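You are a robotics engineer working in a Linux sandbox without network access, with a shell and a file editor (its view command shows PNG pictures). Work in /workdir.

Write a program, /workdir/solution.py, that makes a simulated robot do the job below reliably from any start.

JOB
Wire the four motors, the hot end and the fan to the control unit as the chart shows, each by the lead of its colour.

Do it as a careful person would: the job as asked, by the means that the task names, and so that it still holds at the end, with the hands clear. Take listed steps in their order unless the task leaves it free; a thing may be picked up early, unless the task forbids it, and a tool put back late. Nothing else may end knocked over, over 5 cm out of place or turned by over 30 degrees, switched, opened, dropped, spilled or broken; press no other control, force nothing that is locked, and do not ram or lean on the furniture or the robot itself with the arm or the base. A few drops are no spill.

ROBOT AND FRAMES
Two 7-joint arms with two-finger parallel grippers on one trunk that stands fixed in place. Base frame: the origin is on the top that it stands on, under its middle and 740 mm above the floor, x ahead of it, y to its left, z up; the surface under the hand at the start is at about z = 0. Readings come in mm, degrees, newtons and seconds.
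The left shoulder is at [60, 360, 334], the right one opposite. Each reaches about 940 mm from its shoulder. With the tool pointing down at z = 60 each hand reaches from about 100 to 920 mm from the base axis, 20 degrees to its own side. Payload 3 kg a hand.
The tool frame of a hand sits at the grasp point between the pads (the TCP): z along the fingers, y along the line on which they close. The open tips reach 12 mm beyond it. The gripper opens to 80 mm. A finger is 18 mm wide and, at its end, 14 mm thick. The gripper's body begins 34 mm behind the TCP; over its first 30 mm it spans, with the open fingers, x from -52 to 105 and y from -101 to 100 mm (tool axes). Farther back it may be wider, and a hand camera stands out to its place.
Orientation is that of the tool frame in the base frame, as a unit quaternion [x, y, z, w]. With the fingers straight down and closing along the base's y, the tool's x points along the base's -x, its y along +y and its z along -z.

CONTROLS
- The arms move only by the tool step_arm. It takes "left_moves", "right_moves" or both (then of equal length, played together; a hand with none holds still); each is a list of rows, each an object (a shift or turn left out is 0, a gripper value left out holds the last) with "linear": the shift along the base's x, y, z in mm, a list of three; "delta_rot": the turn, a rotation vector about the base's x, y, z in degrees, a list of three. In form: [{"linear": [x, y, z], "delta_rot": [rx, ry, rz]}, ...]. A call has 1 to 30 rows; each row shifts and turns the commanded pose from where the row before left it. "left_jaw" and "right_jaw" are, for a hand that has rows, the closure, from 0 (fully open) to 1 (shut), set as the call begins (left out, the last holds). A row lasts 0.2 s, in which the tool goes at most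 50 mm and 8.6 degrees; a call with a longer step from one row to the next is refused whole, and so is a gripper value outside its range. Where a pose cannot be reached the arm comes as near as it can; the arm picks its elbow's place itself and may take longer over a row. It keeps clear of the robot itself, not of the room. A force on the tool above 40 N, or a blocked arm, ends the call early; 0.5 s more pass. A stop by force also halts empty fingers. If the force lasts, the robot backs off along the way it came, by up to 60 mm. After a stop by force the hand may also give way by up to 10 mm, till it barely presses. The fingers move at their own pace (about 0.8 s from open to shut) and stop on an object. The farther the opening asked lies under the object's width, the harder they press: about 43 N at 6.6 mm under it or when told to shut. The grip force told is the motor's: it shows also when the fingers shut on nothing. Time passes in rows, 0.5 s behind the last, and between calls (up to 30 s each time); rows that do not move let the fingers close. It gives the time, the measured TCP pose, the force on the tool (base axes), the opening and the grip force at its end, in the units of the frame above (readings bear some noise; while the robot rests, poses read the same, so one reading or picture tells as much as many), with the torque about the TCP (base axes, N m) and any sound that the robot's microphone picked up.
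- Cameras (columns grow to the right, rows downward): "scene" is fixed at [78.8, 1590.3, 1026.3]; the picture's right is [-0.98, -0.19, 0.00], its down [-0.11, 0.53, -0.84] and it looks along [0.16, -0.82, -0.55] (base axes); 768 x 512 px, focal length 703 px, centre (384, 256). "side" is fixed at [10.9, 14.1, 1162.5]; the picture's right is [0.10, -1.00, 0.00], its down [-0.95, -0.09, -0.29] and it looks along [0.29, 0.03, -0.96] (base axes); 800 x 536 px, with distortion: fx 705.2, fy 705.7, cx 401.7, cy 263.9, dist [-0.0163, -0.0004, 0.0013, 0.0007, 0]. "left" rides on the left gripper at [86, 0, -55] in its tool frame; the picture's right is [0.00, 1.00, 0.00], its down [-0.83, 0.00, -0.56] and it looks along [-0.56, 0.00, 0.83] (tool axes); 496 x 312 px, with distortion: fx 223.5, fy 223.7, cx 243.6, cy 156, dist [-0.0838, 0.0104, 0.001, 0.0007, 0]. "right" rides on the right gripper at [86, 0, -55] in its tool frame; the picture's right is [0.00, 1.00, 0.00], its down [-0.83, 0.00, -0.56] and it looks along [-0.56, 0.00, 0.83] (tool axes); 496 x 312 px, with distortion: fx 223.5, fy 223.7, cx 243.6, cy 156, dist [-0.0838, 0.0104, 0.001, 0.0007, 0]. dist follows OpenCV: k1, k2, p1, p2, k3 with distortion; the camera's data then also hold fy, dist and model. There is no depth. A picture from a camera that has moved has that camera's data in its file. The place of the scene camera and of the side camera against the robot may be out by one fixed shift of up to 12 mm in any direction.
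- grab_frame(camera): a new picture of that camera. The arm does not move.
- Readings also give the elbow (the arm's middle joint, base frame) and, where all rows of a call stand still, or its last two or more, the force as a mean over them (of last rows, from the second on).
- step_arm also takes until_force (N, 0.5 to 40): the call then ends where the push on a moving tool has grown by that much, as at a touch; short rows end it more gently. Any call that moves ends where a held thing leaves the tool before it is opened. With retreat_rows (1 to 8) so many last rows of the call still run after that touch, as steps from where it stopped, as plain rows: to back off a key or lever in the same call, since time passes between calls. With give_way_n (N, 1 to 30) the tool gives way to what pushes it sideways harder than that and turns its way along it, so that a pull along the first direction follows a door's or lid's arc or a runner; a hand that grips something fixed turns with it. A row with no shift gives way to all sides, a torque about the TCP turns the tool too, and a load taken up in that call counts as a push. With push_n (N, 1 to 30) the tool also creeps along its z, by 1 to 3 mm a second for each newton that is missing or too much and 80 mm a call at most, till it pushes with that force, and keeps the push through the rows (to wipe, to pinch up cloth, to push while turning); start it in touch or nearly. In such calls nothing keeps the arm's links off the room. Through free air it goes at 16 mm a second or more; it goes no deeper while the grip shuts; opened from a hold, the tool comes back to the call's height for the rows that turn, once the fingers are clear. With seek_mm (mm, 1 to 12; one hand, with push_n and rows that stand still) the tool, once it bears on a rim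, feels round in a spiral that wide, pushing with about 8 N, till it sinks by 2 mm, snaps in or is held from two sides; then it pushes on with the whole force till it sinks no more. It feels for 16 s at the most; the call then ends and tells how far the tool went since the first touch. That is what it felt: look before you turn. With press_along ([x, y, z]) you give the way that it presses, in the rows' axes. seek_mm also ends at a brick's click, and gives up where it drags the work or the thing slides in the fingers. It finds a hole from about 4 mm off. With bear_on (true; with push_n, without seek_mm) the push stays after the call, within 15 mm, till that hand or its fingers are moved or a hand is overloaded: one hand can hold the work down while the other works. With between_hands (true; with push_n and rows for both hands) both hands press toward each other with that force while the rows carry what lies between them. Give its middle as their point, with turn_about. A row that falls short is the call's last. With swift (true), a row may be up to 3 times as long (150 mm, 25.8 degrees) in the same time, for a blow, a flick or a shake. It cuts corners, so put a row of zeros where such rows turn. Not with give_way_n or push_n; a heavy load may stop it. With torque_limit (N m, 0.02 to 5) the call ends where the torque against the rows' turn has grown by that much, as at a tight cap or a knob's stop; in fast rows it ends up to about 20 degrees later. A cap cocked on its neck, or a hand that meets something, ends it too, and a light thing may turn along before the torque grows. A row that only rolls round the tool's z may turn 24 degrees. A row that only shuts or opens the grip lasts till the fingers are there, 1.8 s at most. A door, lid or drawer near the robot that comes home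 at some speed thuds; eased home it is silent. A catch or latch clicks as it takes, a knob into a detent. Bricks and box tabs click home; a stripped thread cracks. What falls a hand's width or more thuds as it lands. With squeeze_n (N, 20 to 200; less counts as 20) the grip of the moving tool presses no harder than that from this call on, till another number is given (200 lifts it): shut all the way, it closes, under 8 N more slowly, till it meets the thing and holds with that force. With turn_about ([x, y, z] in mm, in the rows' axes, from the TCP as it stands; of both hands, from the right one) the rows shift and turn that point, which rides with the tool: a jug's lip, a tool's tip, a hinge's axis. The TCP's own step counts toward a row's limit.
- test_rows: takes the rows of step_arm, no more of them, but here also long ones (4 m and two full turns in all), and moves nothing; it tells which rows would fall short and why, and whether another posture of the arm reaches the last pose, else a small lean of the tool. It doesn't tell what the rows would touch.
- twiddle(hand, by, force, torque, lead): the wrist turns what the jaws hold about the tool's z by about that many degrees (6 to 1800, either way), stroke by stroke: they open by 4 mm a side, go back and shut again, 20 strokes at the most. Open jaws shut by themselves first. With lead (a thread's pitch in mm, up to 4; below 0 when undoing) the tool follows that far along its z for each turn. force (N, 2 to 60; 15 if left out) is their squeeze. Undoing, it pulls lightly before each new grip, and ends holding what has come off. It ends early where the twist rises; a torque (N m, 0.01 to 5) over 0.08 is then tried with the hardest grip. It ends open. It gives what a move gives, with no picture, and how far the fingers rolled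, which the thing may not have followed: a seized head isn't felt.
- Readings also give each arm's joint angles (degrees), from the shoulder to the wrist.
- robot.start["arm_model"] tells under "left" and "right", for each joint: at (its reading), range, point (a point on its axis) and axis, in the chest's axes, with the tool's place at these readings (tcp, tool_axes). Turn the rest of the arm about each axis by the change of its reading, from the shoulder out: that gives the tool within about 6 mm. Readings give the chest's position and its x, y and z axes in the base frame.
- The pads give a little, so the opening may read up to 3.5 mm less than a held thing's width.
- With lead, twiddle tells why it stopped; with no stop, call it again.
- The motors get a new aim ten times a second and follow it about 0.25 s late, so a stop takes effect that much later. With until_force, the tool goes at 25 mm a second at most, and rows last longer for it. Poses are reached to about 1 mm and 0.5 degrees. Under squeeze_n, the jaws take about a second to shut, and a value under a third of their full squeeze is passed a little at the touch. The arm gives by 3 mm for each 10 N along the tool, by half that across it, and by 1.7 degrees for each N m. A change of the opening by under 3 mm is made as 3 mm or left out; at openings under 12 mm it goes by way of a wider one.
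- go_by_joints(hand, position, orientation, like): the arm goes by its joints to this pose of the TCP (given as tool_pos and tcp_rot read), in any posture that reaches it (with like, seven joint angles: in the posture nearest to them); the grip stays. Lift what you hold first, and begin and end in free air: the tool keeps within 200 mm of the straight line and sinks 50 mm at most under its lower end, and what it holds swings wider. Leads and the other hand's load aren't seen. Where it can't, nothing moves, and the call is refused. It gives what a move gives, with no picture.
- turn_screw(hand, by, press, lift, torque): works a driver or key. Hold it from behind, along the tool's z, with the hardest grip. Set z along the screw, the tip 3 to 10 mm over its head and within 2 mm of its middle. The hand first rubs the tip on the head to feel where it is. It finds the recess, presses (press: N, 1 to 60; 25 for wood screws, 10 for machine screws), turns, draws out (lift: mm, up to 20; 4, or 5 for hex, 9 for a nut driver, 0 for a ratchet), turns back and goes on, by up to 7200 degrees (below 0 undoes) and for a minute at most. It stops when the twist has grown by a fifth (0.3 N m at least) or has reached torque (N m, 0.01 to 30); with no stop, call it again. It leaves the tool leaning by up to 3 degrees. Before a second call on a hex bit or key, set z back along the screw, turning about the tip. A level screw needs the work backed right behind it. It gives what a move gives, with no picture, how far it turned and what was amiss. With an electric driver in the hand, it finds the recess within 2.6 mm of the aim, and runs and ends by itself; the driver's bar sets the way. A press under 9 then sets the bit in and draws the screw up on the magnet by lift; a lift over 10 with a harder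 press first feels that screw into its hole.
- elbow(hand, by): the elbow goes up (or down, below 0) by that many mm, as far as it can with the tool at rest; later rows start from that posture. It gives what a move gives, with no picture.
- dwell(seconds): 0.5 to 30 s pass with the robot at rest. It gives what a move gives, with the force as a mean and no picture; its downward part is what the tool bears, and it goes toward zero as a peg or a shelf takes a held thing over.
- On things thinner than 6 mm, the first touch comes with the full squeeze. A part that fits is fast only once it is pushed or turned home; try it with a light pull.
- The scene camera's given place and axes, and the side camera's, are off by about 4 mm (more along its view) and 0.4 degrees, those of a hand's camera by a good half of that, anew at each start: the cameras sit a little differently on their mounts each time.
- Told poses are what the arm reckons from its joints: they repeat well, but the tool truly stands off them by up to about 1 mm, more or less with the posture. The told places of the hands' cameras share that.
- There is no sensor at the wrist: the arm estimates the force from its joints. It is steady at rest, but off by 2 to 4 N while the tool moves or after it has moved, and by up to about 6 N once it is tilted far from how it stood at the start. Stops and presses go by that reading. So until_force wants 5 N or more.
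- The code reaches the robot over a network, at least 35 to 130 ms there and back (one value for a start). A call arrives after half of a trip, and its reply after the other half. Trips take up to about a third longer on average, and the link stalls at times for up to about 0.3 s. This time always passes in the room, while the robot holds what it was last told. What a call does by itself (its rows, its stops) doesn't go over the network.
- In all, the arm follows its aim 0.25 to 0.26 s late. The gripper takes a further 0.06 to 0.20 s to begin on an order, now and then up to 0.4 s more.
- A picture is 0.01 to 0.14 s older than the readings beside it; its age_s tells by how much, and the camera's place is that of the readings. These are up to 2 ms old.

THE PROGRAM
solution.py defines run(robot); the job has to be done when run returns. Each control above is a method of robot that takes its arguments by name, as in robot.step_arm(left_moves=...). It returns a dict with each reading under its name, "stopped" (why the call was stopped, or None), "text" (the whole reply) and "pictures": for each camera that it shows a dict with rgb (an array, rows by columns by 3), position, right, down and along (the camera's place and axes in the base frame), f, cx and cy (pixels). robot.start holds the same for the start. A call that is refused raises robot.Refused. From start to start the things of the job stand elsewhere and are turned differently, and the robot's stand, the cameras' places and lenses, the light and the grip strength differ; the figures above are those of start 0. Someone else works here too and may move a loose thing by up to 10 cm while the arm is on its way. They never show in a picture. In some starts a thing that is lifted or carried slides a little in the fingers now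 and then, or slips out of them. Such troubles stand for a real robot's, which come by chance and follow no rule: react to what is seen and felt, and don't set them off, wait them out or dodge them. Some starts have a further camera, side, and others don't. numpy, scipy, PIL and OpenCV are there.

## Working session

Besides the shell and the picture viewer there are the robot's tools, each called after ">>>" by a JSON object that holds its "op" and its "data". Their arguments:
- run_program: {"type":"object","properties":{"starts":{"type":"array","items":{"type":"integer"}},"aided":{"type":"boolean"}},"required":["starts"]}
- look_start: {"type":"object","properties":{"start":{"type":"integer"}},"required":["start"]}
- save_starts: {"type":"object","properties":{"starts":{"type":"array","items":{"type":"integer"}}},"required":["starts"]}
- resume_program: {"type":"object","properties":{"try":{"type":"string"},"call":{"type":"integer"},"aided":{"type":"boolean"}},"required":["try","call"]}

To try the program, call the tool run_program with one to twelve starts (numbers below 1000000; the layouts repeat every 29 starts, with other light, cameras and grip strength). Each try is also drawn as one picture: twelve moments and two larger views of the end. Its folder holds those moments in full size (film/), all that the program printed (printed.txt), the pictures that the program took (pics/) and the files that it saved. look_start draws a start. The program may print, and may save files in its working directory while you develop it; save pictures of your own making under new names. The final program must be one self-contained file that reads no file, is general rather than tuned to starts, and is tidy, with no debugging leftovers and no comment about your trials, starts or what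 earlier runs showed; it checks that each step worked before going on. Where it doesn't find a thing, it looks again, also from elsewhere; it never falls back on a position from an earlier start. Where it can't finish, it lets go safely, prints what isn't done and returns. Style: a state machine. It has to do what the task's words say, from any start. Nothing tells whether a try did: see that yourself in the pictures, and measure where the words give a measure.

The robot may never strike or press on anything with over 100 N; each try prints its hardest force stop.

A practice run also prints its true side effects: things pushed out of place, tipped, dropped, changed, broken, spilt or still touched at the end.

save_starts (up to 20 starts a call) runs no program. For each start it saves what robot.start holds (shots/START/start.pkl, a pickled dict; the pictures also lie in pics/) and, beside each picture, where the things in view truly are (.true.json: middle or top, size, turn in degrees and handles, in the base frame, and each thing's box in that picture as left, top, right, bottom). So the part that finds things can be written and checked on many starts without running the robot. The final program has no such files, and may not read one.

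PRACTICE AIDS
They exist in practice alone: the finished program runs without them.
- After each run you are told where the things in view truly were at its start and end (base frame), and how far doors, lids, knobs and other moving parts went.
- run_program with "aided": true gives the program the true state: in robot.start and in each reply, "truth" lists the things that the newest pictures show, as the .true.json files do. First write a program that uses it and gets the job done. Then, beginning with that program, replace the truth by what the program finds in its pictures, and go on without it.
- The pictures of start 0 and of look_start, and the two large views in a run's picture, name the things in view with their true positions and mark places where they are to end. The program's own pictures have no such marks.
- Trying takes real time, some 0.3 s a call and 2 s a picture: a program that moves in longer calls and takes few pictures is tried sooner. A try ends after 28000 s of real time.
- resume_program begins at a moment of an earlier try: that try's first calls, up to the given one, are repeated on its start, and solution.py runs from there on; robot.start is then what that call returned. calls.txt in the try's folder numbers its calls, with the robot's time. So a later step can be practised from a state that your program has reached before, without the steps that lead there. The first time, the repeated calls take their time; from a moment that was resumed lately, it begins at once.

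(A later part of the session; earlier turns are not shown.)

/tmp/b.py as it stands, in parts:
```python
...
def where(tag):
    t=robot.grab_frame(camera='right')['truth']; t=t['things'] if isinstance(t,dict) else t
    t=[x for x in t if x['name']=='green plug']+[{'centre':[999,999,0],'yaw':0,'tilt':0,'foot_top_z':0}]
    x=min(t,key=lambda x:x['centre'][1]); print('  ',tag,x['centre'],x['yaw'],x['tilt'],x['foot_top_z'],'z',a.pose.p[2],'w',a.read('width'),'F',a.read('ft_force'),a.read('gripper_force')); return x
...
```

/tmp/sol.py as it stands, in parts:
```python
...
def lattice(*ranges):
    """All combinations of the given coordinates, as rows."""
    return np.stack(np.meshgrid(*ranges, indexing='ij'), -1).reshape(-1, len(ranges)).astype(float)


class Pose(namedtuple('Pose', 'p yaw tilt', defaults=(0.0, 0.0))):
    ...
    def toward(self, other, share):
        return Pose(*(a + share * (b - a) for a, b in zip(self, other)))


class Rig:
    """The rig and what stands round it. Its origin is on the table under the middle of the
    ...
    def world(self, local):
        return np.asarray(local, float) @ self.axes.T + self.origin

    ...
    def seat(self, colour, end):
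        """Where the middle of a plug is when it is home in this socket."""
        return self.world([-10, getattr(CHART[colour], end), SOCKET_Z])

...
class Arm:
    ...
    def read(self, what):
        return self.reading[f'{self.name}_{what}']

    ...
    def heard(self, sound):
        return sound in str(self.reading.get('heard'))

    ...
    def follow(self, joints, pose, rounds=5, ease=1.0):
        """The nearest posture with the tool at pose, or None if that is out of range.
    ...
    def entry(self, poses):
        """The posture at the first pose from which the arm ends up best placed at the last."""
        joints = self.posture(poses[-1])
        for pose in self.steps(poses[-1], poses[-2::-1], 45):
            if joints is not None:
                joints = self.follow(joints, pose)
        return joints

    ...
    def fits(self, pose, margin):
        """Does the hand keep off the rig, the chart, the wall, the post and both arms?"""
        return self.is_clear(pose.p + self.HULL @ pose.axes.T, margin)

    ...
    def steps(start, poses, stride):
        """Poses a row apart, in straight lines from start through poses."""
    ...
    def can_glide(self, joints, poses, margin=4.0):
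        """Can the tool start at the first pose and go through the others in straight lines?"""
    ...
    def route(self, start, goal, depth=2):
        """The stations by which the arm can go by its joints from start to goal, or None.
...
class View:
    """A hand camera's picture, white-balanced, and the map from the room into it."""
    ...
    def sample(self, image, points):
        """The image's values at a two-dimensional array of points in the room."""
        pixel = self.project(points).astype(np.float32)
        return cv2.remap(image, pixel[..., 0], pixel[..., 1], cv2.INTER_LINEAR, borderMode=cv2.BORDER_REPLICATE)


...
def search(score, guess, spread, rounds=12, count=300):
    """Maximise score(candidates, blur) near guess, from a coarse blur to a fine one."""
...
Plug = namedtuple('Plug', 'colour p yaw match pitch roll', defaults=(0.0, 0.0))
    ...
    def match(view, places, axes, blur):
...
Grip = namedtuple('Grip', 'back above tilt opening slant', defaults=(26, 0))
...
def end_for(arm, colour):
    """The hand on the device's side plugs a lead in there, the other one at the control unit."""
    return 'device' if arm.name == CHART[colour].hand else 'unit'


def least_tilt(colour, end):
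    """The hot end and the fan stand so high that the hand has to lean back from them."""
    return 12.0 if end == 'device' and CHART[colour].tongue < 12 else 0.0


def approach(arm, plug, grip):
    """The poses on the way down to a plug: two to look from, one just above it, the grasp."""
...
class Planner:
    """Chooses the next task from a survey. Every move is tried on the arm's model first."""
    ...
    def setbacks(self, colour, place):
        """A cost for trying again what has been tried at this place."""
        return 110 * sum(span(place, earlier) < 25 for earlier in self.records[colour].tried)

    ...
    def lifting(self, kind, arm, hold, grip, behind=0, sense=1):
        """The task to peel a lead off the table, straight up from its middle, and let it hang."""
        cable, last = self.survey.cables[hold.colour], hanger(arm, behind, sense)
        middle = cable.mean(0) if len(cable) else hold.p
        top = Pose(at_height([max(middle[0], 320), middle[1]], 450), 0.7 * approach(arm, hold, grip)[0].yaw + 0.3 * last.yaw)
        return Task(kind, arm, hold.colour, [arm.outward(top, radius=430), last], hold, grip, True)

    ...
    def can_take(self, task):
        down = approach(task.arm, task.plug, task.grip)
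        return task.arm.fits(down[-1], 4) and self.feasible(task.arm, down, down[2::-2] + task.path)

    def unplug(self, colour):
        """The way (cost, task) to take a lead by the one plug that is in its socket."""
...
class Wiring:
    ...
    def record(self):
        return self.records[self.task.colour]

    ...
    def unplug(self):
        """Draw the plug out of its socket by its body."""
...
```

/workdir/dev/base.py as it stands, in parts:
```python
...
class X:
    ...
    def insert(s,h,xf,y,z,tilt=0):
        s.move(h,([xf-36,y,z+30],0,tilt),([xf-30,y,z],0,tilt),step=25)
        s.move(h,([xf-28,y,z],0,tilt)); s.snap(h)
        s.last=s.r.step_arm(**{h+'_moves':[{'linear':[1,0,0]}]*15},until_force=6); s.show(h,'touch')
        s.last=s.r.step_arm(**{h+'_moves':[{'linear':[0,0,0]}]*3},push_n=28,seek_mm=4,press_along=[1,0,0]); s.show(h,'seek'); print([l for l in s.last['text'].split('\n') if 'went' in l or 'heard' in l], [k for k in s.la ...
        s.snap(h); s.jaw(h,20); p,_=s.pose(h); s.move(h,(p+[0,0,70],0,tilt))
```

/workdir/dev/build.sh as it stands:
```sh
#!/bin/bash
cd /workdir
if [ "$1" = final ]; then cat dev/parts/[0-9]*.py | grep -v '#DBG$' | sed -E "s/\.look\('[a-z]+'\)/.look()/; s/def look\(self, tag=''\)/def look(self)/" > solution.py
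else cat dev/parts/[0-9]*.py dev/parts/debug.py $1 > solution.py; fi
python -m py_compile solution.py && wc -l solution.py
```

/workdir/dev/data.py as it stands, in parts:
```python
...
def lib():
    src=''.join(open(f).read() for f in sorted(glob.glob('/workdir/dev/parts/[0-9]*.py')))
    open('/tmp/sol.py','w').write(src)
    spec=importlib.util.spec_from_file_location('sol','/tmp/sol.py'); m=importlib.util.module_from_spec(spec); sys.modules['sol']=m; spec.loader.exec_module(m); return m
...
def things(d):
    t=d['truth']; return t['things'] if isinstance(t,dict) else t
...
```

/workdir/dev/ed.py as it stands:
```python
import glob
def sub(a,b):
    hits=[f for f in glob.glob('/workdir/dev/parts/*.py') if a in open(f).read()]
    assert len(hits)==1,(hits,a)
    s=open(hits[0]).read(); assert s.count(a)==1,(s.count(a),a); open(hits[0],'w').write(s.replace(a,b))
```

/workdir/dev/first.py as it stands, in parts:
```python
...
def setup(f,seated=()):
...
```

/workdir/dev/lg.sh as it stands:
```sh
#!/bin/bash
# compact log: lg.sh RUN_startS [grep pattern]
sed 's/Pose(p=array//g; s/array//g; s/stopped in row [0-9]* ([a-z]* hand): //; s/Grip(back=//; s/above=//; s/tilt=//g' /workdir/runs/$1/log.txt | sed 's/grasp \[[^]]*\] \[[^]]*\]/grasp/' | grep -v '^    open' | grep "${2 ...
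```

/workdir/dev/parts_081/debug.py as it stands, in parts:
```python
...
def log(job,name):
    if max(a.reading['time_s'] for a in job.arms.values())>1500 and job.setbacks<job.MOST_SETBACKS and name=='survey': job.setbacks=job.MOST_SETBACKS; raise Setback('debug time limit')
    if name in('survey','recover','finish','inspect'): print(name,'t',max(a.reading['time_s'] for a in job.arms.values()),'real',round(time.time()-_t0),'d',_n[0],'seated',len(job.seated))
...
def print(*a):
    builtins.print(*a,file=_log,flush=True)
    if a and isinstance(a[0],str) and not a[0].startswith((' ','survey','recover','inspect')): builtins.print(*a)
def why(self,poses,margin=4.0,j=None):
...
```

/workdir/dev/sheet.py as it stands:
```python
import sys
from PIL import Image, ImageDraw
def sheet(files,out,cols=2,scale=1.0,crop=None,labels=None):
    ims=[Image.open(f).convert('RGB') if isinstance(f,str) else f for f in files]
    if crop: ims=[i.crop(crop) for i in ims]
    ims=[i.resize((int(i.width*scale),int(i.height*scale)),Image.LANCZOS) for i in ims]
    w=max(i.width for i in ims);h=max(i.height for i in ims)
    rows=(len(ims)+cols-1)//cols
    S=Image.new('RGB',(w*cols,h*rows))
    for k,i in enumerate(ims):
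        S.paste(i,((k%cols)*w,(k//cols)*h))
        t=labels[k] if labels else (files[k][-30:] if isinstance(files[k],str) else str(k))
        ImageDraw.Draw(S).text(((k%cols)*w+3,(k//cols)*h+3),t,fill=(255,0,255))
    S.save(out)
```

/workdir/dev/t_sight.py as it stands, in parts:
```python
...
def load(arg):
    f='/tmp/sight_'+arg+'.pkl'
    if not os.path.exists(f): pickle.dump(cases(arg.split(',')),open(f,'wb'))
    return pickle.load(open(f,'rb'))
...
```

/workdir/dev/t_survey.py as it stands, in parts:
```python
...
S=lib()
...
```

```bash
cd /workdir; cat > dev/t_unplug.py <<'E'
import sys; sys.path.insert(0,'dev')
from first import *
import re
src=open('dev/parts/debug.py').read(); exec(src[src.index('def why'):],S.__dict__)
for run,st in (('082',876),('082',897),('082',898),('082',1162),('081',881)):
  f=sorted(glob.glob(f'runs/{run}_start{st}/d*_survey.pkl'))[-2]
  job,sv=setup(f,S.COLOURS)
  P=S.Planner(sv,job.arms,job.records); out=[]
  for colour in S.COLOURS:
    for end in S.ENDS:
      job.records[colour].seated={end}
      o=list(P.unplug(colour)); ok=bool(o)
      if ok:
        task=o[0][1]; arm=task.arm; down=S.approach(arm,task.plug,task.grip); j=arm.entry(down)
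        for pose in arm.steps(down[0],[*down[1:],*down[2::-2],task.path[0]],45): j=arm.follow(j,pose)
        g=arm.can_glide(j,task.path,0); r=arm.route((task.path[0],j),(task.path[1],arm.entry(task.path[1:])))
        out.append('G' if g else 'J' if r else 'x')
      else:
        out.append('-')
        arm=next(a for a in job.arms.values() if S.end_for(a,colour)==end)
        plug=S.Plug(colour,arm.rig.seat(colour,end),arm.rig.yaw,1)
        task=P.lifting('unplug',arm,plug,S.Grip(8,10.3,S.least_tilt(colour,end),21))
        down=S.approach(arm,plug,task.grip); j=arm.entry(down)
        print('   ',colour,end,arm.name,task.path[0],arm.fits(down[-1],4),S.why(arm,[*down,*down[2::-2],task.path[0]],4,j),bool(arm.route((arm.pose,arm.joints),(down[0],j))))
  print(st,job.rig.origin.round(),out)
E
python dev/t_unplug.py
```

```text
876 [465.  39.   0.] ['G', 'J', 'G', 'J', 'G', 'J', 'G', 'G', 'J', 'G', 'J', 'G']
    green unit right Pose(p=array([395.32, 259.88, 450.  ]), yaw=np.float64(-27.0245973928686), tilt=0.0) True ('other arm', array([-70., 170., 450.]), -27, 0, array([-293., -242.,  560.]), array([62., 32., -1., 56.,  1., 92., 88.])) True
    orange device right Pose(p=array([398.56, -78.59, 450.  ]), yaw=np.float64(-27.0245973928686), tilt=0.0) True ('hit', array([ -30., -275.,  230.]), -7, 9, array([-375., -539.,  647.]), array([ 69., -23., -46., 154., -35.,  40.,  58.])) True
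897 [465.  90.   0.] ['G', 'J', 'G', '-', 'G', 'J', 'G', 'G', '-', 'G', 'J', 'G']
    yellow unit left Pose(p=array([ 375.65, -304.91,  450.  ]), yaw=np.float64(27.080707803398752), tilt=0.0) True ('other arm', array([ -70., -113.,  377.]), 20, 0, array([-295.,  312.,  561.]), array([63., 31., -1., 67.,  1., 81., 82.])) True
    orange unit left Pose(p=array([ 394.75, -335.02,  450.  ]), yaw=np.float64(27.080707803398752), tilt=0.0) True ('other arm', array([ -50., -127.,  340.]), 17, 0, array([-282.,  294.,  535.]), array([62., 37., -2., 63.,  1., 80., 78.])) True
    purple unit left Pose(p=array([ 372.7 , -280.53,  450.  ]), yaw=np.float64(27.08070780339873), tilt=0.0) True ('other arm', array([ -80., -115.,  408.]), 23, 0, array([-299.,  309.,  561.]), array([65., 31., -3., 63.,  1., 86., 86.])) True
898 [ 463. -160.    0.] ['G', 'G', 'G', 'G', 'G', 'G', 'G', '-', 'G', '-', 'G', '-']
1162 [465. -60.   0.] ['G', 'G', 'G', 'G', 'G', 'G', 'G', 'J', 'G', 'J', 'J', 'J']
881 [464. -10.   0.] ['G', 'G', 'G', 'J', 'G', 'G', 'G', 'G', 'G', 'J', 'J', 'J']
```

```bash
cd /workdir; cat > /tmp/e.py <<'E'
import sys; sys.path.insert(0,'/workdir/dev')
from ed import sub
sub("""        if self.can_take(task._replace(path=task.path[:1])):
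            yield 4 * self.setbacks(colour, plug.p) - 1000, task
""","""        top, last = task.path
        for top in [top.toward(last, share) for share in (0, 0.2, 0.4, 0.6)]:
            if self.can_take(task._replace(path=[top])):
                yield 4 * self.setbacks(colour, plug.p) - 1000, task._replace(path=[top, last])
                return
""")
E
python /tmp/e.py; python dev/t_unplug.py
```

```text
876 [465.  39.   0.] ['G', 'J', 'G', 'J', 'G', 'J', 'G', 'G', 'J', 'G', 'J', 'G']
    orange device right Pose(p=array([398.56, -78.59, 450.  ]), yaw=np.float64(-27.0245973928686), tilt=0.0) True ('hit', array([ -30., -275.,  230.]), -7, 9, array([-375., -539.,  647.]), array([ 69., -23., -46., 154., -35.,  40.,  58.])) True
897 [465.  90.   0.] ['G', 'J', 'G', 'J', 'G', 'J', 'G', 'G', '-', 'G', 'J', 'G']
898 [ 463. -160.    0.] ['G', 'G', 'G', 'G', 'G', 'G', 'G', 'J', 'G', 'J', 'G', 'J']
1162 [465. -60.   0.] ['G', 'G', 'G', 'G', 'G', 'G', 'G', 'J', 'G', 'J', 'J', 'J']
881 [464. -10.   0.] ['G', 'G', 'G', 'J', 'G', 'G', 'G', 'G', 'G', 'J', 'J', 'J']
```

```bash
cd /workdir; cat dev/mkresume.py; cat dev/exp_resume.py; sed -n 262,290p runs/082_start876/calls.txt
```

```text
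# mkresume.py RUN START "seated expr" [extra code] -> dev/exp_resume.py
import sys; sys.path.insert(0,'dev')
from data import *
run,s=sys.argv[1],int(sys.argv[2]); D=list(data(run,'survey',s))[:2]
st=pickle.load(open(f'shots/{s%29}/start.pkl','rb'))
cal={d['hand']:([float(x) for x in d['rig']],d['mount'].tolist()) for d in D}
open('dev/exp_resume.py','w').write(f'''
def run(robot):
    print('has model','arm_model' in robot.start)
    robot.start.setdefault('arm_model',{st['arm_model']!r})
    job=Wiring(robot); ALL={{(c,e) for c in COLOURS for e in ENDS}}
    for n,(r,m) in {cal!r}.items(): job.arms[n].rig=job.rig=Rig(*r); job.arms[n].mount=np.array(m)

    for c,e in {sys.argv[3]}: job.records[c].seated.add(e)
    {sys.argv[4] if len(sys.argv)>4 else ''}
    job.find_rig=job.survey; job.run()
''')

def run(robot):
    print('has model','arm_model' in robot.start)
    robot.start.setdefault('arm_model',{'left': {'at': [-3.29, -22.19, -0.33, 137.43, -0.14, 64.77, -3.53], 'range': [[-164.0, 164.0], [-99.0, 99.0], [-164.0, 164.0], [6.0, 174.0], [-164.0, 164.0], [-33.0, 179.0], [-209.0, 119.0]], 'point': [[60.0, 360.0, 0.0], [60.0, 360.0, 0.0], [-59.1, 353.2, 292.6], [17.1, 358.0, 323.8], [398.9, 381.8, 234.6], [398.9, 381.8, 234.6], [486.7, 387.2, 127.6]], 'axis': [[0.0, 0.0, -1.0], [-0.0574, 0.9984, 0.0], [0.377, 0.0217, -0.926], [-0.0626, 0.998, -0.0022], [-0.9028, -0.0557, 0.4265], [-0.0616, 0.9981, 0.0001], [0.0002, -0.0001, 1.0]], 'slides': [False, False, False, False, False, False, False], 'tcp': [486.7, 387.2, 27.6], 'tool_axes': [[-1.0, 0.0001, 0.0002], [0.0001, 1.0, 0.0001], [-0.0002, 0.0001, -1.0]]}, 'right': {'at': [23.89, 21.44, 4.73, 91.03, -1.87, 67.63, 29.0], 'range': [[-164.0, 164.0], [-99.0, 99.0], [-164.0, 164.0], [6.0, 174.0], [-164.0, 164.0], [-33.0, 179.0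], [-209.0, 119.0]], 'point': [[60.0, -360.0, 0.0], [60.0, -360.0, 0.0], [165.6, -313.2, 294.2], [232.8, -276.0, 264.1], [572.1, -91.0, 194.1], [572.1, -91.0, 194.1], [649.0, -48.3, 87.1]], 'axis': [[0.0, 0.0, 1.0], [-0.405, 0.9143, 0.0], [0.3342, 0.148, 0.9308], [-0.4738, 0.8801, 0.0302], [0.8086, 0.4484, -0.3809], [-0.4849, 0.8746, 0.0], [-0.0003, -0.0001, -1.0]], 'slides': [False, False, False, False, False, False, False], 'tcp': [649.0, -48.3, -12.9], 'tool_axes': [[-1.0, -0.0001, 0.0003], [-0.0001, 1.0, -0.0001], [-0.0003, -0.0001, -1.0]]}})
    job=Wiring(robot); ALL={(c,e) for c in COLOURS for e in ENDS}
    for n,(r,m) in {'left': ([464.6425892851786, 89.84000301938721, 0.09958092028838111], [2.037233016417122, 1.2987232226956984, -3.4047702351930402]), 'right': ([464.26841682037576, 89.91498082706948, -0.02791575892064475], [0.9238398467927604, 1.5660460235148155, -1.042739283170524])}.items(): job.arms[n].rig=job.rig=Rig(*r); job.arms[n].mount=np.array(m)

    for c,e in {(c,e) for c,e in ALL if c!='blue'}: job.records[c].seated.add(e)
    
    job.find_rig=job.survey; job.run()
262 464.5 s step_arm
263 466.7 s go_by_joints
264 468.3 s go_by_joints
265 468.4 s grab_frame
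266 468.6 s grab_frame
267 471.9 s go_by_joints
268 472.7 s step_arm
269 475.2 s go_by_joints
270 475.4 s grab_frame
271 476.7 s step_arm
272 476.8 s grab_frame
273 477.8 s step_arm
274 479.6 s step_arm
275 480.8 s step_arm
276 482.4 s step_arm
277 486.3 s step_arm
278 487.1 s step_arm
279 487.9 s go_by_joints
280 489.6 s step_arm
281 491.8 s step_arm
282 492.9 s step_arm
283 494.2 s step_arm
284 495.1 s step_arm
285 497.3 s go_by_joints
286 499.0 s go_by_joints
287 499.1 s grab_frame
288 499.3 s grab_frame
289 502.3 s go_by_joints
290 503.3 s step_arm
```

```bash
cd /workdir; python dev/mkresume.py 082 876 "{(c,e) for c,e in ALL if c not in('blue','red')}" && dev/build.sh dev/exp_resume.py
```

```text
1816 solution.py
```

>>> {"op": "resume_program", "data": {"try": "082_start876", "call": 262, "aided": true}}

```text
start 876: the program ran to its end; ended at 795 s after 198 calls; force stops 0; side effects: none; picture: runs/083_start876/film.png
truly, at the start (base frame, mm): red lead middle [204.0, 240.0, 3.0]; red plug middle [239.0, 61.0, 6.0], turned -169.0 degrees; red plug middle [168.0, 420.0, 6.0], turned 11.0 degrees; green lead middle [412.0, 332.0, 3.0]; green plug middle [387.0, 151.0, 6.0], turned 167.0 degrees; green plug middle [436.0, 514.0, 6.0], turned -3.0 degrees; blue lead middle [426.0, 162.0, 3.0]; blue plug middle [418.0, -21.0, 6.0], turned 177.0 degrees; blue plug middle [435.0, 345.0, 6.0], turned -3.0 degrees; yellow lead middle [298.0, -256.0, 3.0]; yellow plug middle [314.0, -438.0, 6.0], turned -175.0 degrees; yellow plug middle [278.0, -76.0, 6.0], turned 4.0 degrees; orange lead middle [293.0, -213.0, 4.0]; orange plug middle [264.0, -393.0, 6.0], turned 173.0 degrees; orange plug middle [315.0, -33.0, 6.0], turned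 -5.0 degrees; purple lead middle [327.0, -108.0, 6.0]
truly, at the end (base frame, mm): red lead middle [359.0, 152.0, 20.0]; red plug middle [454.0, 190.0, 37.0], turned -91.0 degrees; red plug middle [454.0, 120.0, 37.0], turned -90.0 degrees; green lead middle [386.0, 219.0, 23.0]; green plug middle [454.0, 88.0, 37.0], turned -90.0 degrees; green plug middle [454.0, 350.0, 37.0], turned -89.0 degrees; blue lead middle [374.0, 162.0, 18.0]; blue plug middle [454.0, 270.0, 36.0], turned -89.0 degrees; blue plug middle [453.0, 56.0, 37.0], turned -90.0 degrees; yellow lead middle [373.0, -87.0, 17.0]; yellow plug middle [454.0, 23.0, 36.0], turned -87.0 degrees; yellow plug middle [454.0, -190.0, 36.0], turned -91.0 degrees; orange lead middle [386.0, -139.0, 22.0]; orange plug middle [454.0, -9.0, 36.0], turned -88.0 degrees; orange plug middle [454.0, -270.0, 36.0], turned -92.0 degrees; purple lead middle [362.0, -84.0, 20.0]
has model True
Setback: the jaws stopped at 16.6 mm, so they do not have the blue plug alone
finish t 790.2 real 1249 d 47 seated 12
All six leads are wired.
```

>>> {"op": "resume_program", "data": {"try": "082_start876", "call": 284, "aided": true}}

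```text
start 876: the program ran to its end; ended at 875 s after 205 calls; force stops 0; side effects: none; picture: runs/084_start876/film.png
truly, at the start (base frame, mm): red lead middle [204.0, 240.0, 3.0]; red plug middle [239.0, 61.0, 6.0], turned -169.0 degrees; red plug middle [168.0, 420.0, 6.0], turned 11.0 degrees; green lead middle [412.0, 332.0, 3.0]; green plug middle [387.0, 151.0, 6.0], turned 167.0 degrees; green plug middle [436.0, 514.0, 6.0], turned -3.0 degrees; blue lead middle [426.0, 162.0, 3.0]; blue plug middle [418.0, -21.0, 6.0], turned 177.0 degrees; blue plug middle [435.0, 345.0, 6.0], turned -3.0 degrees; yellow lead middle [298.0, -256.0, 3.0]; yellow plug middle [314.0, -438.0, 6.0], turned -175.0 degrees; yellow plug middle [278.0, -76.0, 6.0], turned 4.0 degrees; orange lead middle [293.0, -213.0, 4.0]; orange plug middle [264.0, -393.0, 6.0], turned 173.0 degrees; orange plug middle [315.0, -33.0, 6.0], turned -5.0 degrees; purple lead middle [327.0, -108.0, 6.0]
truly, at the end (base frame, mm): red lead middle [358.0, 153.0, 20.0]; red plug middle [454.0, 190.0, 36.0], turned -91.0 degrees; red plug middle [452.0, 120.0, 37.0], turned -91.0 degrees; green lead middle [386.0, 219.0, 23.0]; green plug middle [454.0, 88.0, 37.0], turned -90.0 degrees; green plug middle [454.0, 350.0, 36.0], turned -90.0 degrees; blue lead middle [375.0, 163.0, 18.0]; blue plug middle [454.0, 270.0, 36.0], turned -90.0 degrees; blue plug middle [454.0, 56.0, 37.0], turned -90.0 degrees; yellow lead middle [373.0, -86.0, 17.0]; yellow plug middle [454.0, 23.0, 36.0], turned -87.0 degrees; yellow plug middle [454.0, -190.0, 36.0], turned -91.0 degrees; orange lead middle [386.0, -138.0, 22.0]; orange plug middle [454.0, -8.0, 36.0], turned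 -89.0 degrees; orange plug middle [454.0, -270.0, 36.0], turned -92.0 degrees; purple lead middle [362.0, -72.0, 18.0]
has model True
The purple lead has come off the unit.
finish t 870.9 real 653 d 46 seated 12
All six leads are wired.
```

```bash
cd /workdir; dev/lg.sh 083_start876 "plan\|Setback\|SOUND\|grasp\|press\|seated \|joints\|push\|seek" 150 | head -50; echo; dev/lg.sh 084_start876 "plan\|Setback\|SOUND\|unplug\|press\|  seated\|joints\|push\|seek\|hang" 170 | head -60
```

```text
survey t 464.5 real 730 d 0 seated 8
  plan left blue pick 227 (([337., -44.]), -110) 2, 11.5, 0, opening=26, slant=0) 700 90
    grasp [338.8 -44.   17.2] -106.6 -0.2 F [3.7, -0.4, 2.1] w 16.6  
Setback: the jaws stopped at 16.6 mm, so they do not have the blue plug alone
recover t 484.6 real 764 d 4 seated 8
survey t 488.6 real 774 d 4 seated 8
  plan left blue pick 217 (([335., -44.]), -110) 2, 11.5, 0, opening=26, slant=0) 700 90
    grasp [335.2 -42.8  17.7] -107.7 -0.2 F [0.8, -1.2, 1.1] w 15.0  
    push [-1.5 -0.1 -0.2] [451.  269.7  49.6] -0.3 -0.5 F [-18.9, 0.7, 6.2] w 15.0  
    seek [-0.9  0.3 -0.1] [0.4, 0.7, 0.1] [451.6 270.1  49.7] -1.4 -1.0 F [-1.8, -1.1, 0.1] w 15.0 it sank and bears ag 
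    push [-1.6 -0.3 -0.5] [449.7 269.6  49.2] -0.2 4.7 F [-15.3, -0.2, 0.3] w 15.0  snap
    push [-2.1  0.3 -0.2] [449.   55.9  46.4] 0.2 -0.5 F [-19.2, -4.7, 5.1] w 15.2  
    seek [-1.4  0.2 -0.2] [0.8, -0.2, 0.1] [449.7  55.8  46.4] 0.3 -1.0 F [0.7, 0.2, -0.6] w 15.2 it sank and bears a snap
survey t 596.1 real 1001 d 16 seated 10
  plan left red pick 85 (([240.,  61.]), -80) 2, 10.3, 0, opening=26, slant=0) 700 90
    grasp [237.9  62.2  15.4] -78.4 0.7 F [-0.5, -0.7, 1.8] w 15.2  
    push [-0.1 -0.3 -0. ] [451.6 189.6  47.1] -0.1 0.0 F [-17.0, -1.5, 2.8] w 15.2  snap
    push [-7.   0.4 -0.9] [443.9 119.5  45.6] -0.1 -0.2 F [-2.3, -0.8, -1.1] w 15.3 the force on the t 
    seek [-0.3  0.6 -0.4] [6.5, 0.2, 0.8] [450.6 119.7  46.1] -0.0 -1.7 F [-1.3, -0.3, -0.8] w 15.2 it sank and bears a snap
survey t 681.6 real 1139 d 27 seated 12
    press green device True [ 1.2  0.7 -1.6] [432.6 350.2  43.4] -0.1 -0.8 F [-21.7, 2.2, 4.8] w 12.3  
survey t 701.6 real 1165 d 29 seated 12
    press green unit True [ 0.3 -0.1  0.1] [433.3  87.   45.1] 0.3 -0.5 F [-20.5, -4.6, 7.6] w 12.3  
survey t 720.7 real 1187 d 31 seated 12
inspect t 724.2 real 1192 d 33 seated 12
  seated blue device [-0.5 -0.5 -1.5] 0.57
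  seated blue unit [-1.  -0.  -1.5] 0.63
  seated red device [ 0.   0.  -1.5] 0.59
  seated red unit [-1.  -0.5 -0.5] 0.58
  seated orange device [-2.   1.  -0.5] 0.63
  seated orange unit [-2.  -0.5 -0.5] 0.61
  seated purple device [-1.5 -0.5 -0.5] 0.54
  seated purple unit [-3.5  1.  -0.5] 0.57
    press purple unit True [ 0.3 -0.  -0.1] [431.9 -40.5  44.9] -0.1 -0.6 F [-22.5, 2.5, 5.2] w 12.3  
survey t 761.3 real 1225 d 39 seated 12
inspect t 765.2 real 1230 d 41 seated 12
  seated blue device [-0.5 -1.  -1.5] 0.59
  seated blue unit [-0.5 -0.  -1.5] 0.63
  seated red device [ 0.   0.  -1.5] 0.61
  seated red unit [-0.5 -0.  -0.5] 0.58
  seated orange device [-1.   0.5 -1.5] 0.62
  seated orange unit [-2.  -0.5 -0.5] 0.61
  seated purple device [-1.5 -0.5 -0.5] 0.54
  seated yellow device [-2.   0.5 -0.5] 0.6
  seated yellow unit [-1.5 -1.  -0.5] 0.57
finish t 790.2 real 1249 d 47 seated 12

    press purple unit False [ 9.2  0.8 -0.5] [440.8 -39.7  44.5] 0.2 0.1 F [-0.9, 0.1, -0.5] w 12.0  
  options [(-900, 'purple', 'r', 'unplug'), (227, 'blue', 'l', 'pick'), (645, 'red', 'r', 'pick'), (647, 'blue', 'l', 'pick_')]
  plan right purple unplug -900 (([ 455., -111.]), 0) 8, 10.3, 12.0, opening=21, slant=0) 700 -90
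    SOUND pop 534.7 step_arm
    unplugged [ 423.9 -110.5   46.6] 0.0 11.9 F [2.7, -0.1, -0.6] w 15.0  pop
  hang by joints
    hang [ 20. -25.  -0.  88.  -0. 118. 110.] [ 369.9 -250.4  699.7] -89.9 0.0 F [2.9, -0.4, -0.8] w 15.0  
    push [-1.   0.  -1.4] [ 446.3 -110.7   48.5] -0.0 11.8 F [-15.0, -0.4, 0.3] w 15.0  snap
    push [-2.6 -0.1 -0.2] [445.5 -40.5  45.4] -0.2 0.3 F [-22.4, 5.9, 7.1] w 15.2  snap
  plan left blue pick 227 (([326., -42.]), -120) 2, 11.5, 0, opening=26, slant=0) 700 90
    hang [  6. -25.   8.  87.   4. 118. 105.] [370.8 248.4 699.1] 90.2 -0.1 F [0.1, -1.1, -1.2] w 15.0  
    push [-0.9 -0.  -1.3] [451.5 269.5  47.8] 0.1 -0.7 F [-17.5, -1.0, 1.0] w 15.0  
    seek [ 0.5  0.1 -1.4] [0.7, 0.0, -0.2] [452.9 269.6  47.7] 0.1 0.1 F [-2.6, -0.2, -1.0] w 15.0 it sank and bears ag snap
    push [-4.   0.3 -1. ] [447.8  55.8  46.6] -0.0 0.1 F [4.8, 0.0, -0.7] w 15.2 the force on the t 
    seek [-1.1  0.5 -1. ] [2.9, 0.1, 0.0] [450.7  56.   46.6] -0.5 -1.0 F [-0.3, -1.8, 1.1] w 15.2 it sank and bears a snap
  plan left red pick 85 (([240.,  61.]), -80) 2, 10.3, 0, opening=26, slant=0) 700 90
    hang [ 10. -25.   6.  88.   2. 118. 106.] [370.4 250.4 698.7] 89.8 0.3 F [-0.3, -0.5, -0.2] w 15.2  
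    push [ 0.   0.3 -0.6] [451.3 189.9  46.7] -0.3 -0.5 F [-15.4, -1.7, 2.9] w 15.2  snap
    push [-8.1  0.9 -0.4] [443.6 119.7  47.3] 0.0 0.0 F [-1.7, -0.7, -1.7] w 15.3 the force on the t 
    seek [-2.7  1.4 -0.1] [5.4, 0.7, 0.3] [449.  120.2  47.6] -1.4 -2.2 F [-0.8, -1.5, -0.3] w 15.2 it sank and bears a snap
    press green device True [ 0.9  0.6 -1.2] [432.3 350.1  43.8] -0.0 -0.5 F [-22.8, 2.2, 5.1] w 12.5  
    press green unit True [ 0.4 -0.2 -1.2] [433.4  86.9  43.8] 0.3 -0.3 F [-21.2, -5.9, 4.5] w 12.3  
  seated blue device [-1.  -0.5 -0.5] 0.58
  seated blue unit [-0.5 -0.  -0.5] 0.61
  seated red device [-1.   0.5 -0.5] 0.61
  seated red unit [-0.5  0.5 -1.5] 0.58
  seated orange device [-2.   1.  -0.5] 0.62
  seated orange unit [-2.5  0.  -0.5] 0.63
  seated purple device [-1.5 -0.5 -0.5] 0.53
  seated purple unit [-2.   0.5 -0.5] 0.6
  seated yellow device [-2.   1.  -0.5] 0.61
  seated yellow unit [-2.  -1.  -0.5] 0.58
```

```bash
cd /workdir; cat > dev/t_depth.py <<'E'
import sys,glob,re,pickle; sys.path.insert(0,'dev')
from data import *
S=lib()
rows=[]
for d in sorted(glob.glob('runs/08[1-4]_start*')):
    fs=sorted(glob.glob(d+'/d*_survey.pkl')); 
    if not fs: continue
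    L=open(d+'/log.txt').read().split('\n')
    # true plugs at each survey
    def truth(n):
        out=[]
        for f in glob.glob(f'{d}/d{n:03d}_survey.pkl')+glob.glob(f'{d}/d{n+1:03d}_survey.pkl'):
            D=pickle.load(open(f,'rb'))
            out+=[t for t in things(D) if 'plug' in t['name']]
        return out
    pend=[]; colour=None
    for l in L:
        m=re.match(r'  plan \w+ (\w+)',l)
        if m: colour=m.group(1)
        m=re.match(r'    (push|seek) \[([^\]]*)\] (\[[^\]]*\] )?\[([^\]]*)\] (\S+) (\S+) F \[([^,]*),',l)
        if m:
            miss=[float(x) for x in m.group(2).split()]; p=[float(x) for x in m.group(4).split()]
            e=(m.group(1),miss[0],p[1],float(m.group(7)),colour,'snap' in l[-8:])
            if pend and abs(pend[-1][2]-p[1])<8: pend[-1]=e
            else: pend.append(e)
        m=re.match(r'survey t \S+ real \S+ d (\d+)',l)
        if m and pend:
            T=truth(int(m.group(1)))
            for k,miss,y,F,c,sn in pend:
                t=[t for t in T if c in t['name'] and abs(t['middle'][1]-y)<5 and t['middle'][0]>440]
                if t: rows.append((round(t[0]['middle'][0],1),k,miss,F,c,d[5:],t[0].get('turn',t[0].get('turned'))))
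            pend=[]
rows.sort(key=lambda r:r[0]); print(len(rows))
import collections
print(collections.Counter(r[0] for r in rows))
for r in rows[:25]: print(r)
for k in('push','seek'):
    a=np.array([(r[0],r[2]) for r in rows if r[1]==k]); print(k,len(a),np.percentile(a[:,1],[0,5,25,50,75,100]))
print([r for r in rows if r[1]=='seek' and r[2]<-1.9])
print([r for r in rows if r[1]=='push' and r[2]<-2.6])
E
python dev/t_depth.py
```

```text
Traceback (most recent call last):
  File "/workdir/dev/t_depth.py", line 30, in <module>
    t=[t for t in T if c in t['name'] and abs(t['middle'][1]-y)<5 and t['middle'][0]>440]
                                              ~^^^^^^^^^^
KeyError: 'middle'
```

```bash
cd /workdir; python - <<'E'
import sys; sys.path.insert(0,'dev')
from data import *
D=pickle.load(open('runs/084_start876/d044_rig.pkl','rb')) if glob.glob('runs/084_start876/d044_rig.pkl') else pickle.load(open(sorted(glob.glob('runs/084_start876/d*_survey.pkl'))[-2],'rb'))
for t in things(D)[:8]: print(t)
E
```

```text
{'name': 'red lead', 'centre': [358.0, 153.0, 20.0], 'corners': [[436.0, 191.0, 37.0], [304.0, 162.0, 2.0], [306.0, 114.0, 9.0], [435.0, 121.0, 39.0]], 'top_z': 39.0}
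{'name': 'red plug', 'centre': [454.0, 190.0, 36.0], 'size': [16.0, 11.0, 40.0], 'yaw': -91.0, 'tilt': 89, 'foot_top_z': [30.0, 42.0]}
{'name': 'red plug', 'centre': [452.0, 120.0, 37.0], 'size': [16.0, 11.0, 40.0], 'yaw': -91.0, 'tilt': 86, 'foot_top_z': [30.0, 44.0]}
{'name': 'green lead', 'centre': [386.0, 219.0, 23.0], 'corners': [[436.0, 350.0, 37.0], [402.0, 338.0, 32.0], [413.0, 94.0, 37.0], [436.0, 88.0, 38.0]], 'top_z': 38.0}
{'name': 'green plug', 'centre': [454.0, 88.0, 37.0], 'size': [16.0, 11.0, 40.0], 'yaw': -90.0, 'tilt': 86, 'foot_top_z': [30.0, 44.0]}
{'name': 'green plug', 'centre': [454.0, 350.0, 36.0], 'size': [16.0, 11.0, 40.0], 'yaw': -90.0, 'tilt': 89, 'foot_top_z': [30.0, 42.0]}
{'name': 'blue lead', 'centre': [375.0, 163.0, 18.0], 'corners': [[436.0, 270.0, 36.0], [384.0, 253.0, 12.0], [341.0, 111.0, 10.0], [436.0, 56.0, 38.0]], 'top_z': 38.0}
{'name': 'blue plug', 'centre': [454.0, 270.0, 36.0], 'size': [16.0, 11.0, 40.0], 'yaw': -90.0, 'tilt': 90, 'foot_top_z': [30.0, 42.0]}
```

```bash
cd /workdir; sed -i "s/\['middle'\]/['centre']/g; s/t\[0\].get('turn',t\[0\].get('turned'))/t[0]['yaw'],t[0]['tilt']/" dev/t_depth.py; python dev/t_depth.py | cut -c1-1500
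```

```text
244
Counter({454.0: 223, 453.0: 20, 452.0: 1})
(452.0, 'seek', -2.7, -0.8, 'red', '084_start876', -91.0, 86)
(453.0, 'push', -0.4, -16.9, 'yellow', '081_start871', -91.0, 87)
(453.0, 'push', -0.8, -23.3, 'red', '081_start887', -91.0, 94)
(453.0, 'push', -1.4, -18.7, 'yellow', '081_start888', -91.0, 87)
(453.0, 'push', -0.1, -10.6, 'yellow', '081_start889', -90.0, 88)
(453.0, 'push', -0.6, -16.5, 'red', '081_start890', -90.0, 87)
(453.0, 'push', -1.9, -16.7, 'orange', '081_start890', -90.0, 87)
(453.0, 'push', -0.1, -18.4, 'blue', '081_start891', -89.0, 87)
(453.0, 'seek', -0.5, -2.7, 'red', '081_start891', -89.0, 86)
(453.0, 'push', -1.3, -22.2, 'yellow', '081_start891', -91.0, 87)
(453.0, 'seek', 1.8, -2.0, 'red', '081_start894', -89.0, 86)
(453.0, 'seek', -1.0, -0.9, 'yellow', '081_start894', -90.0, 86)
(453.0, 'push', -1.4, -12.4, 'blue', '081_start896', -90.0, 87)
(453.0, 'seek', 0.0, -3.3, 'blue', '081_start897', 92.0, 87)
(453.0, 'push', 0.3, -12.4, 'orange', '081_start898', -94.0, 89)
(453.0, 'seek', -0.4, -1.4, 'blue', '082_start1160', -90.0, 94)
(453.0, 'push', -0.2, -17.4, 'yellow', '082_start1160', -91.0, 87)
(453.0, 'push', -0.8, -14.2, 'blue', '082_start1167', -89.0, 90)
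(453.0, 'push', -0.7, -12.5, 'blue', '082_start1188', -89.0, 87)
(453.0, 'push', -1.5, -17.2, 'red', '082_start1188', -90.0, 86)
(453.0, 'seek', -1.4, 0.7, 'blue', '083_start876', -90.0, 86)
(454.0, 'seek', 1.6, 1.3, 'blue', '081_start871', -89.0, 88)
(454.0, 'push', -0.9, -20.7, 'blue', '081_start871', -90.0, 86)
(454.0, 'push', 0.4, -14.9, 'green', '081_start871', -89.0, 87)
(454.0, 'seek', 2.6, -0.5, 'green', '081_start871', -90.0, 88)
push 188 [-3.  -1.9 -1.3 -0.7 -0.2  1. ]
seek 56 [-2.7  -1.25 -0.53  0.45  1.2   3.9 ]
[(452.0, 'seek', -2.7, -0.8, 'red', '084_start876', -91.0, 86), (454.0, 'seek', -2.0, -0.6, 'blue', '081_start897', -90.0, 89)]
[(454.0, 'push', -2.7, -20.7, 'orange', '081_start897', -90.0, 93), (454.0, 'push', -3.0, -22.3, 'red', '082_start1162', -90.0, 89)]
```

```bash
cd /workdir; cat > /tmp/e.py <<'E'
import sys; sys.path.insert(0,'/workdir/dev')
from ed import sub
sub("""        self.tugged = False     # has another lead been drawn out from under it, close to a plug?
""","""        self.doubtful = False   # did a plug stop short, or was another lead drawn past it?
""")
sub("""self.records[colour].tugged:""","""self.records[colour].doubtful:""")
sub("""self.records[other].tugged |=""","""self.records[other].doubtful |=""")
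sub("""            if snapped or arm.heard('snap'):
                return self.let_go
            miss = arm.pose.p - home.p
""","""            miss = arm.pose.p - home.p
            if snapped or arm.heard('snap'):
                self.record.doubtful |= miss @ way < -2.3
                return self.let_go
""")
E
python /tmp/e.py; grep -n "tugged" dev/parts/*; python - <<'E'
import sys; sys.path.insert(0,'dev')
from data import *
import cv2
S=lib()
ims=[];lab=[]
seen={}
for d in sorted(glob.glob('runs/0[78]*_start*')):
    fs=sorted(glob.glob(d+'/d00[0-7]_rig.pkl'))
    if len(fs)<1: continue
    s=int(re.search(r'start(\d+)',d).group(1)); seen[s%29]=(s,d)
print(len(seen))
for k,(s,d) in sorted(seen.items()):
    D=pickle.load(open(sorted(glob.glob(d+'/d00[0-7]_rig.pkl'))[0],'rb'))
    ims.append(Image.fromarray(D['pic']['rgb'])); lab.append(str(s))
sheet(ims[:4],'view/a.png',cols=2,labels=lab[:4])
E
ls start0/pics
```

```text
29
000_left.json
000_left.png
000_right.json
000_right.png
000_scene.json
000_scene.png
000_side.json
000_side.png
```

View /workdir/start0/pics/000_side.png

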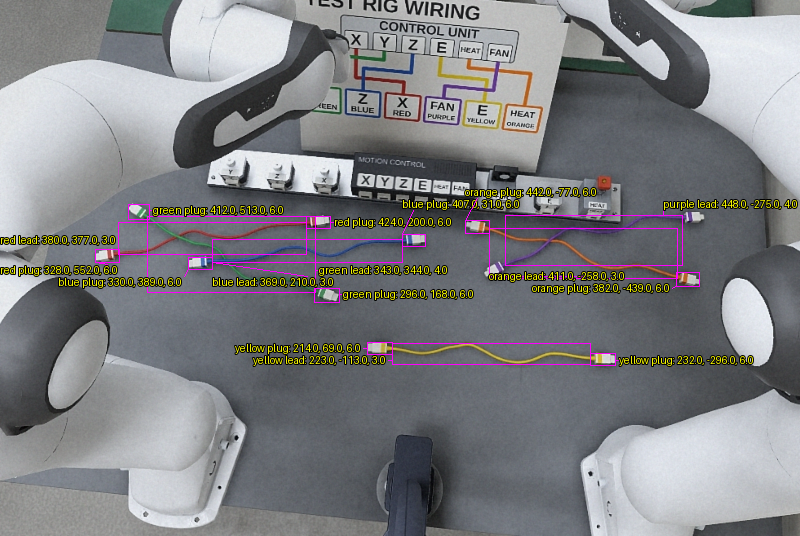

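```bash
cd /workdir; python - <<'E'
import sys; sys.path.insert(0,'dev')
from data import *
import cv2
S=lib()
seen={}
for d in sorted(glob.glob('runs/0[78]*_start*')):
    if glob.glob(d+'/d009_survey.pkl') and glob.glob(d+'/d008_survey.pkl') and glob.glob(d+'/d000_first.pkl'):
        s=int(re.search(r'start(\d+)',d).group(1)); seen[s%29]=(s,d)
print(len(seen))
ims=[];lab=[]
for k,(s,d) in sorted(seen.items()):
    A=[pickle.load(open(f'{d}/d00{i}_survey.pkl','rb')) for i in (8,9)]
    rig=S.Rig(*A[1]['rig'])
    ys=np.arange(345,-345,-1.4); xs=np.arange(48,-2,-1.4)
    G=rig.world(S.lattice(xs,ys,[59]).reshape(len(xs),len(ys),3))
    out=[]
    for a in A:
        v=S.View(a['pic']); out.append(v.sample(v.rgb,G))
    top=np.where((ys>0)[None,:,None],out[0],out[1])
    # chart from the first views
    F=[pickle.load(open(f,'rb')) for f in sorted(glob.glob(d+'/d00[0-3]_first.pkl'))]
    zs=np.arange(215,85,-2.6); y2=np.arange(200,-200,-1.4*400/690)
    L=S.lattice(zs,y2).reshape(len(zs),len(y2),2)
    ims.append(Image.fromarray(np.clip(top,0,255).astype(np.uint8))); lab.append('')
sheet(ims,'view/a.png',cols=3)
E
python - <<'E'
import sys,json; sys.path.insert(0,'/workdir/dev')
from data import *
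S=lib()
ims=[];lab=[]
import os
os.chdir('/workdir')
for s in range(29):
    st=pickle.load(open(f'shots/{s}/start.pkl','rb'))
    print(s,list(st['pictures']),end='; ')
E
```

```text
29
0 ['scene', 'right', 'left', 'side']; 1 ['scene', 'right', 'left', 'side']; 2 ['scene', 'right', 'left', 'side']; 3 ['scene', 'right', 'left', 'side']; 4 ['scene', 'right', 'left', 'side']; 5 ['scene', 'right', 'left', 'side']; 6 ['scene', 'right', 'left', 'side']; 7 ['scene', 'right', 'left', 'side']; 8 ['scene', 'right', 'left', 'side']; 9 ['scene', 'right', 'left', 'side']; 10 ['scene', 'right', 'left', 'side']; 11 ['scene', 'right', 'left', 'side']; 12 ['scene', 'right', 'left', 'side']; 13 ['scene', 'right', 'left', 'side']; 14 ['scene', 'right', 'left', 'side']; 15 ['scene', 'right', 'left', 'side']; 16 ['scene', 'right', 'left', 'side']; 17 ['scene', 'right', 'left', 'side']; 18 ['scene', 'right', 'left', 'side']; 19 ['scene', 'right', 'left', 'side']; 20 ['scene', 'right', 'left', 'side']; 21 ['scene', 'right', 'left', 'side']; 22 ['scene', 'right', 'left', 'side']; 23 ['scene', 'right', 'left', 'side']; 24 ['scene', 'right', 'left', 'side']; 25 ['scene', 'right', 'left', 'side']; 26 ['scene', 'right', 'left', 'side']; 27 ['scene', 'right', 'left', 'side']; 28 ['scene', 'right', 'left', 'side']; 
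```

View /workdir/view/a.png

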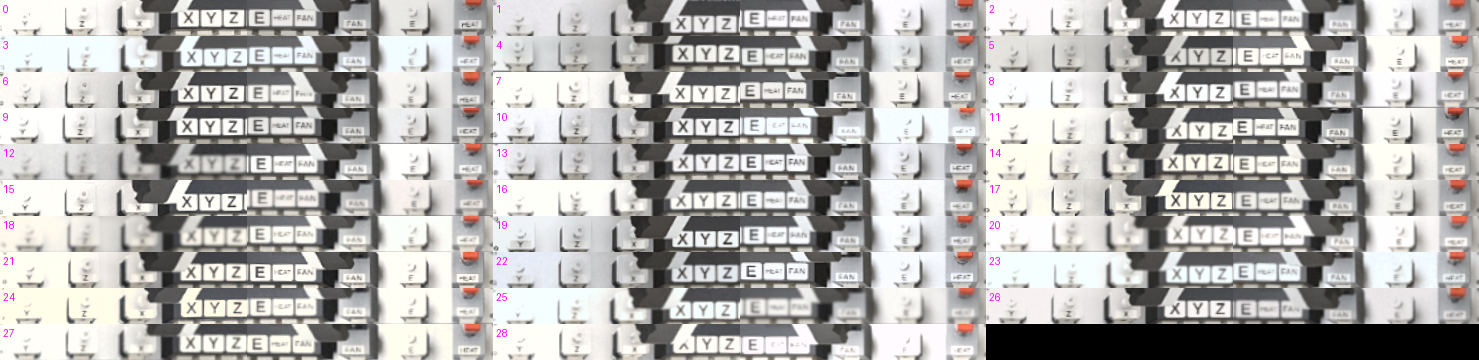

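```bash
cd /workdir; python - <<'E'
import sys,json; sys.path.insert(0,'/workdir/dev')
from data import *
S=lib()
seen={}
for d in sorted(glob.glob('runs/0[78]*_start*')):
    if glob.glob(d+'/d009_survey.pkl') and glob.glob(d+'/d000_first.pkl'):
        s=int(re.search(r'start(\d+)',d).group(1)); seen[s%29]=d
ims=[]
for s in range(29):
    st=pickle.load(open(f'shots/{s}/start.pkl','rb'))
    rig=S.Rig(*pickle.load(open(seen[s]+'/d009_survey.pkl','rb'))['rig'])
    v=S.View(st['pictures']['side'])
    zs=np.arange(270,70,-1.6); ys=np.arange(230,-230,-1.6)
    L=S.lattice(zs,ys).reshape(len(zs),len(ys),2)
    P=rig.world(np.stack([95+0.35*L[...,0],L[...,1],L[...,0]],-1))
    ims.append(Image.fromarray(np.clip(v.sample(v.rgb,P),0,255).astype(np.uint8)))
sheet(ims,'view/a.png',cols=5)
E
```

```text
(no output)
```

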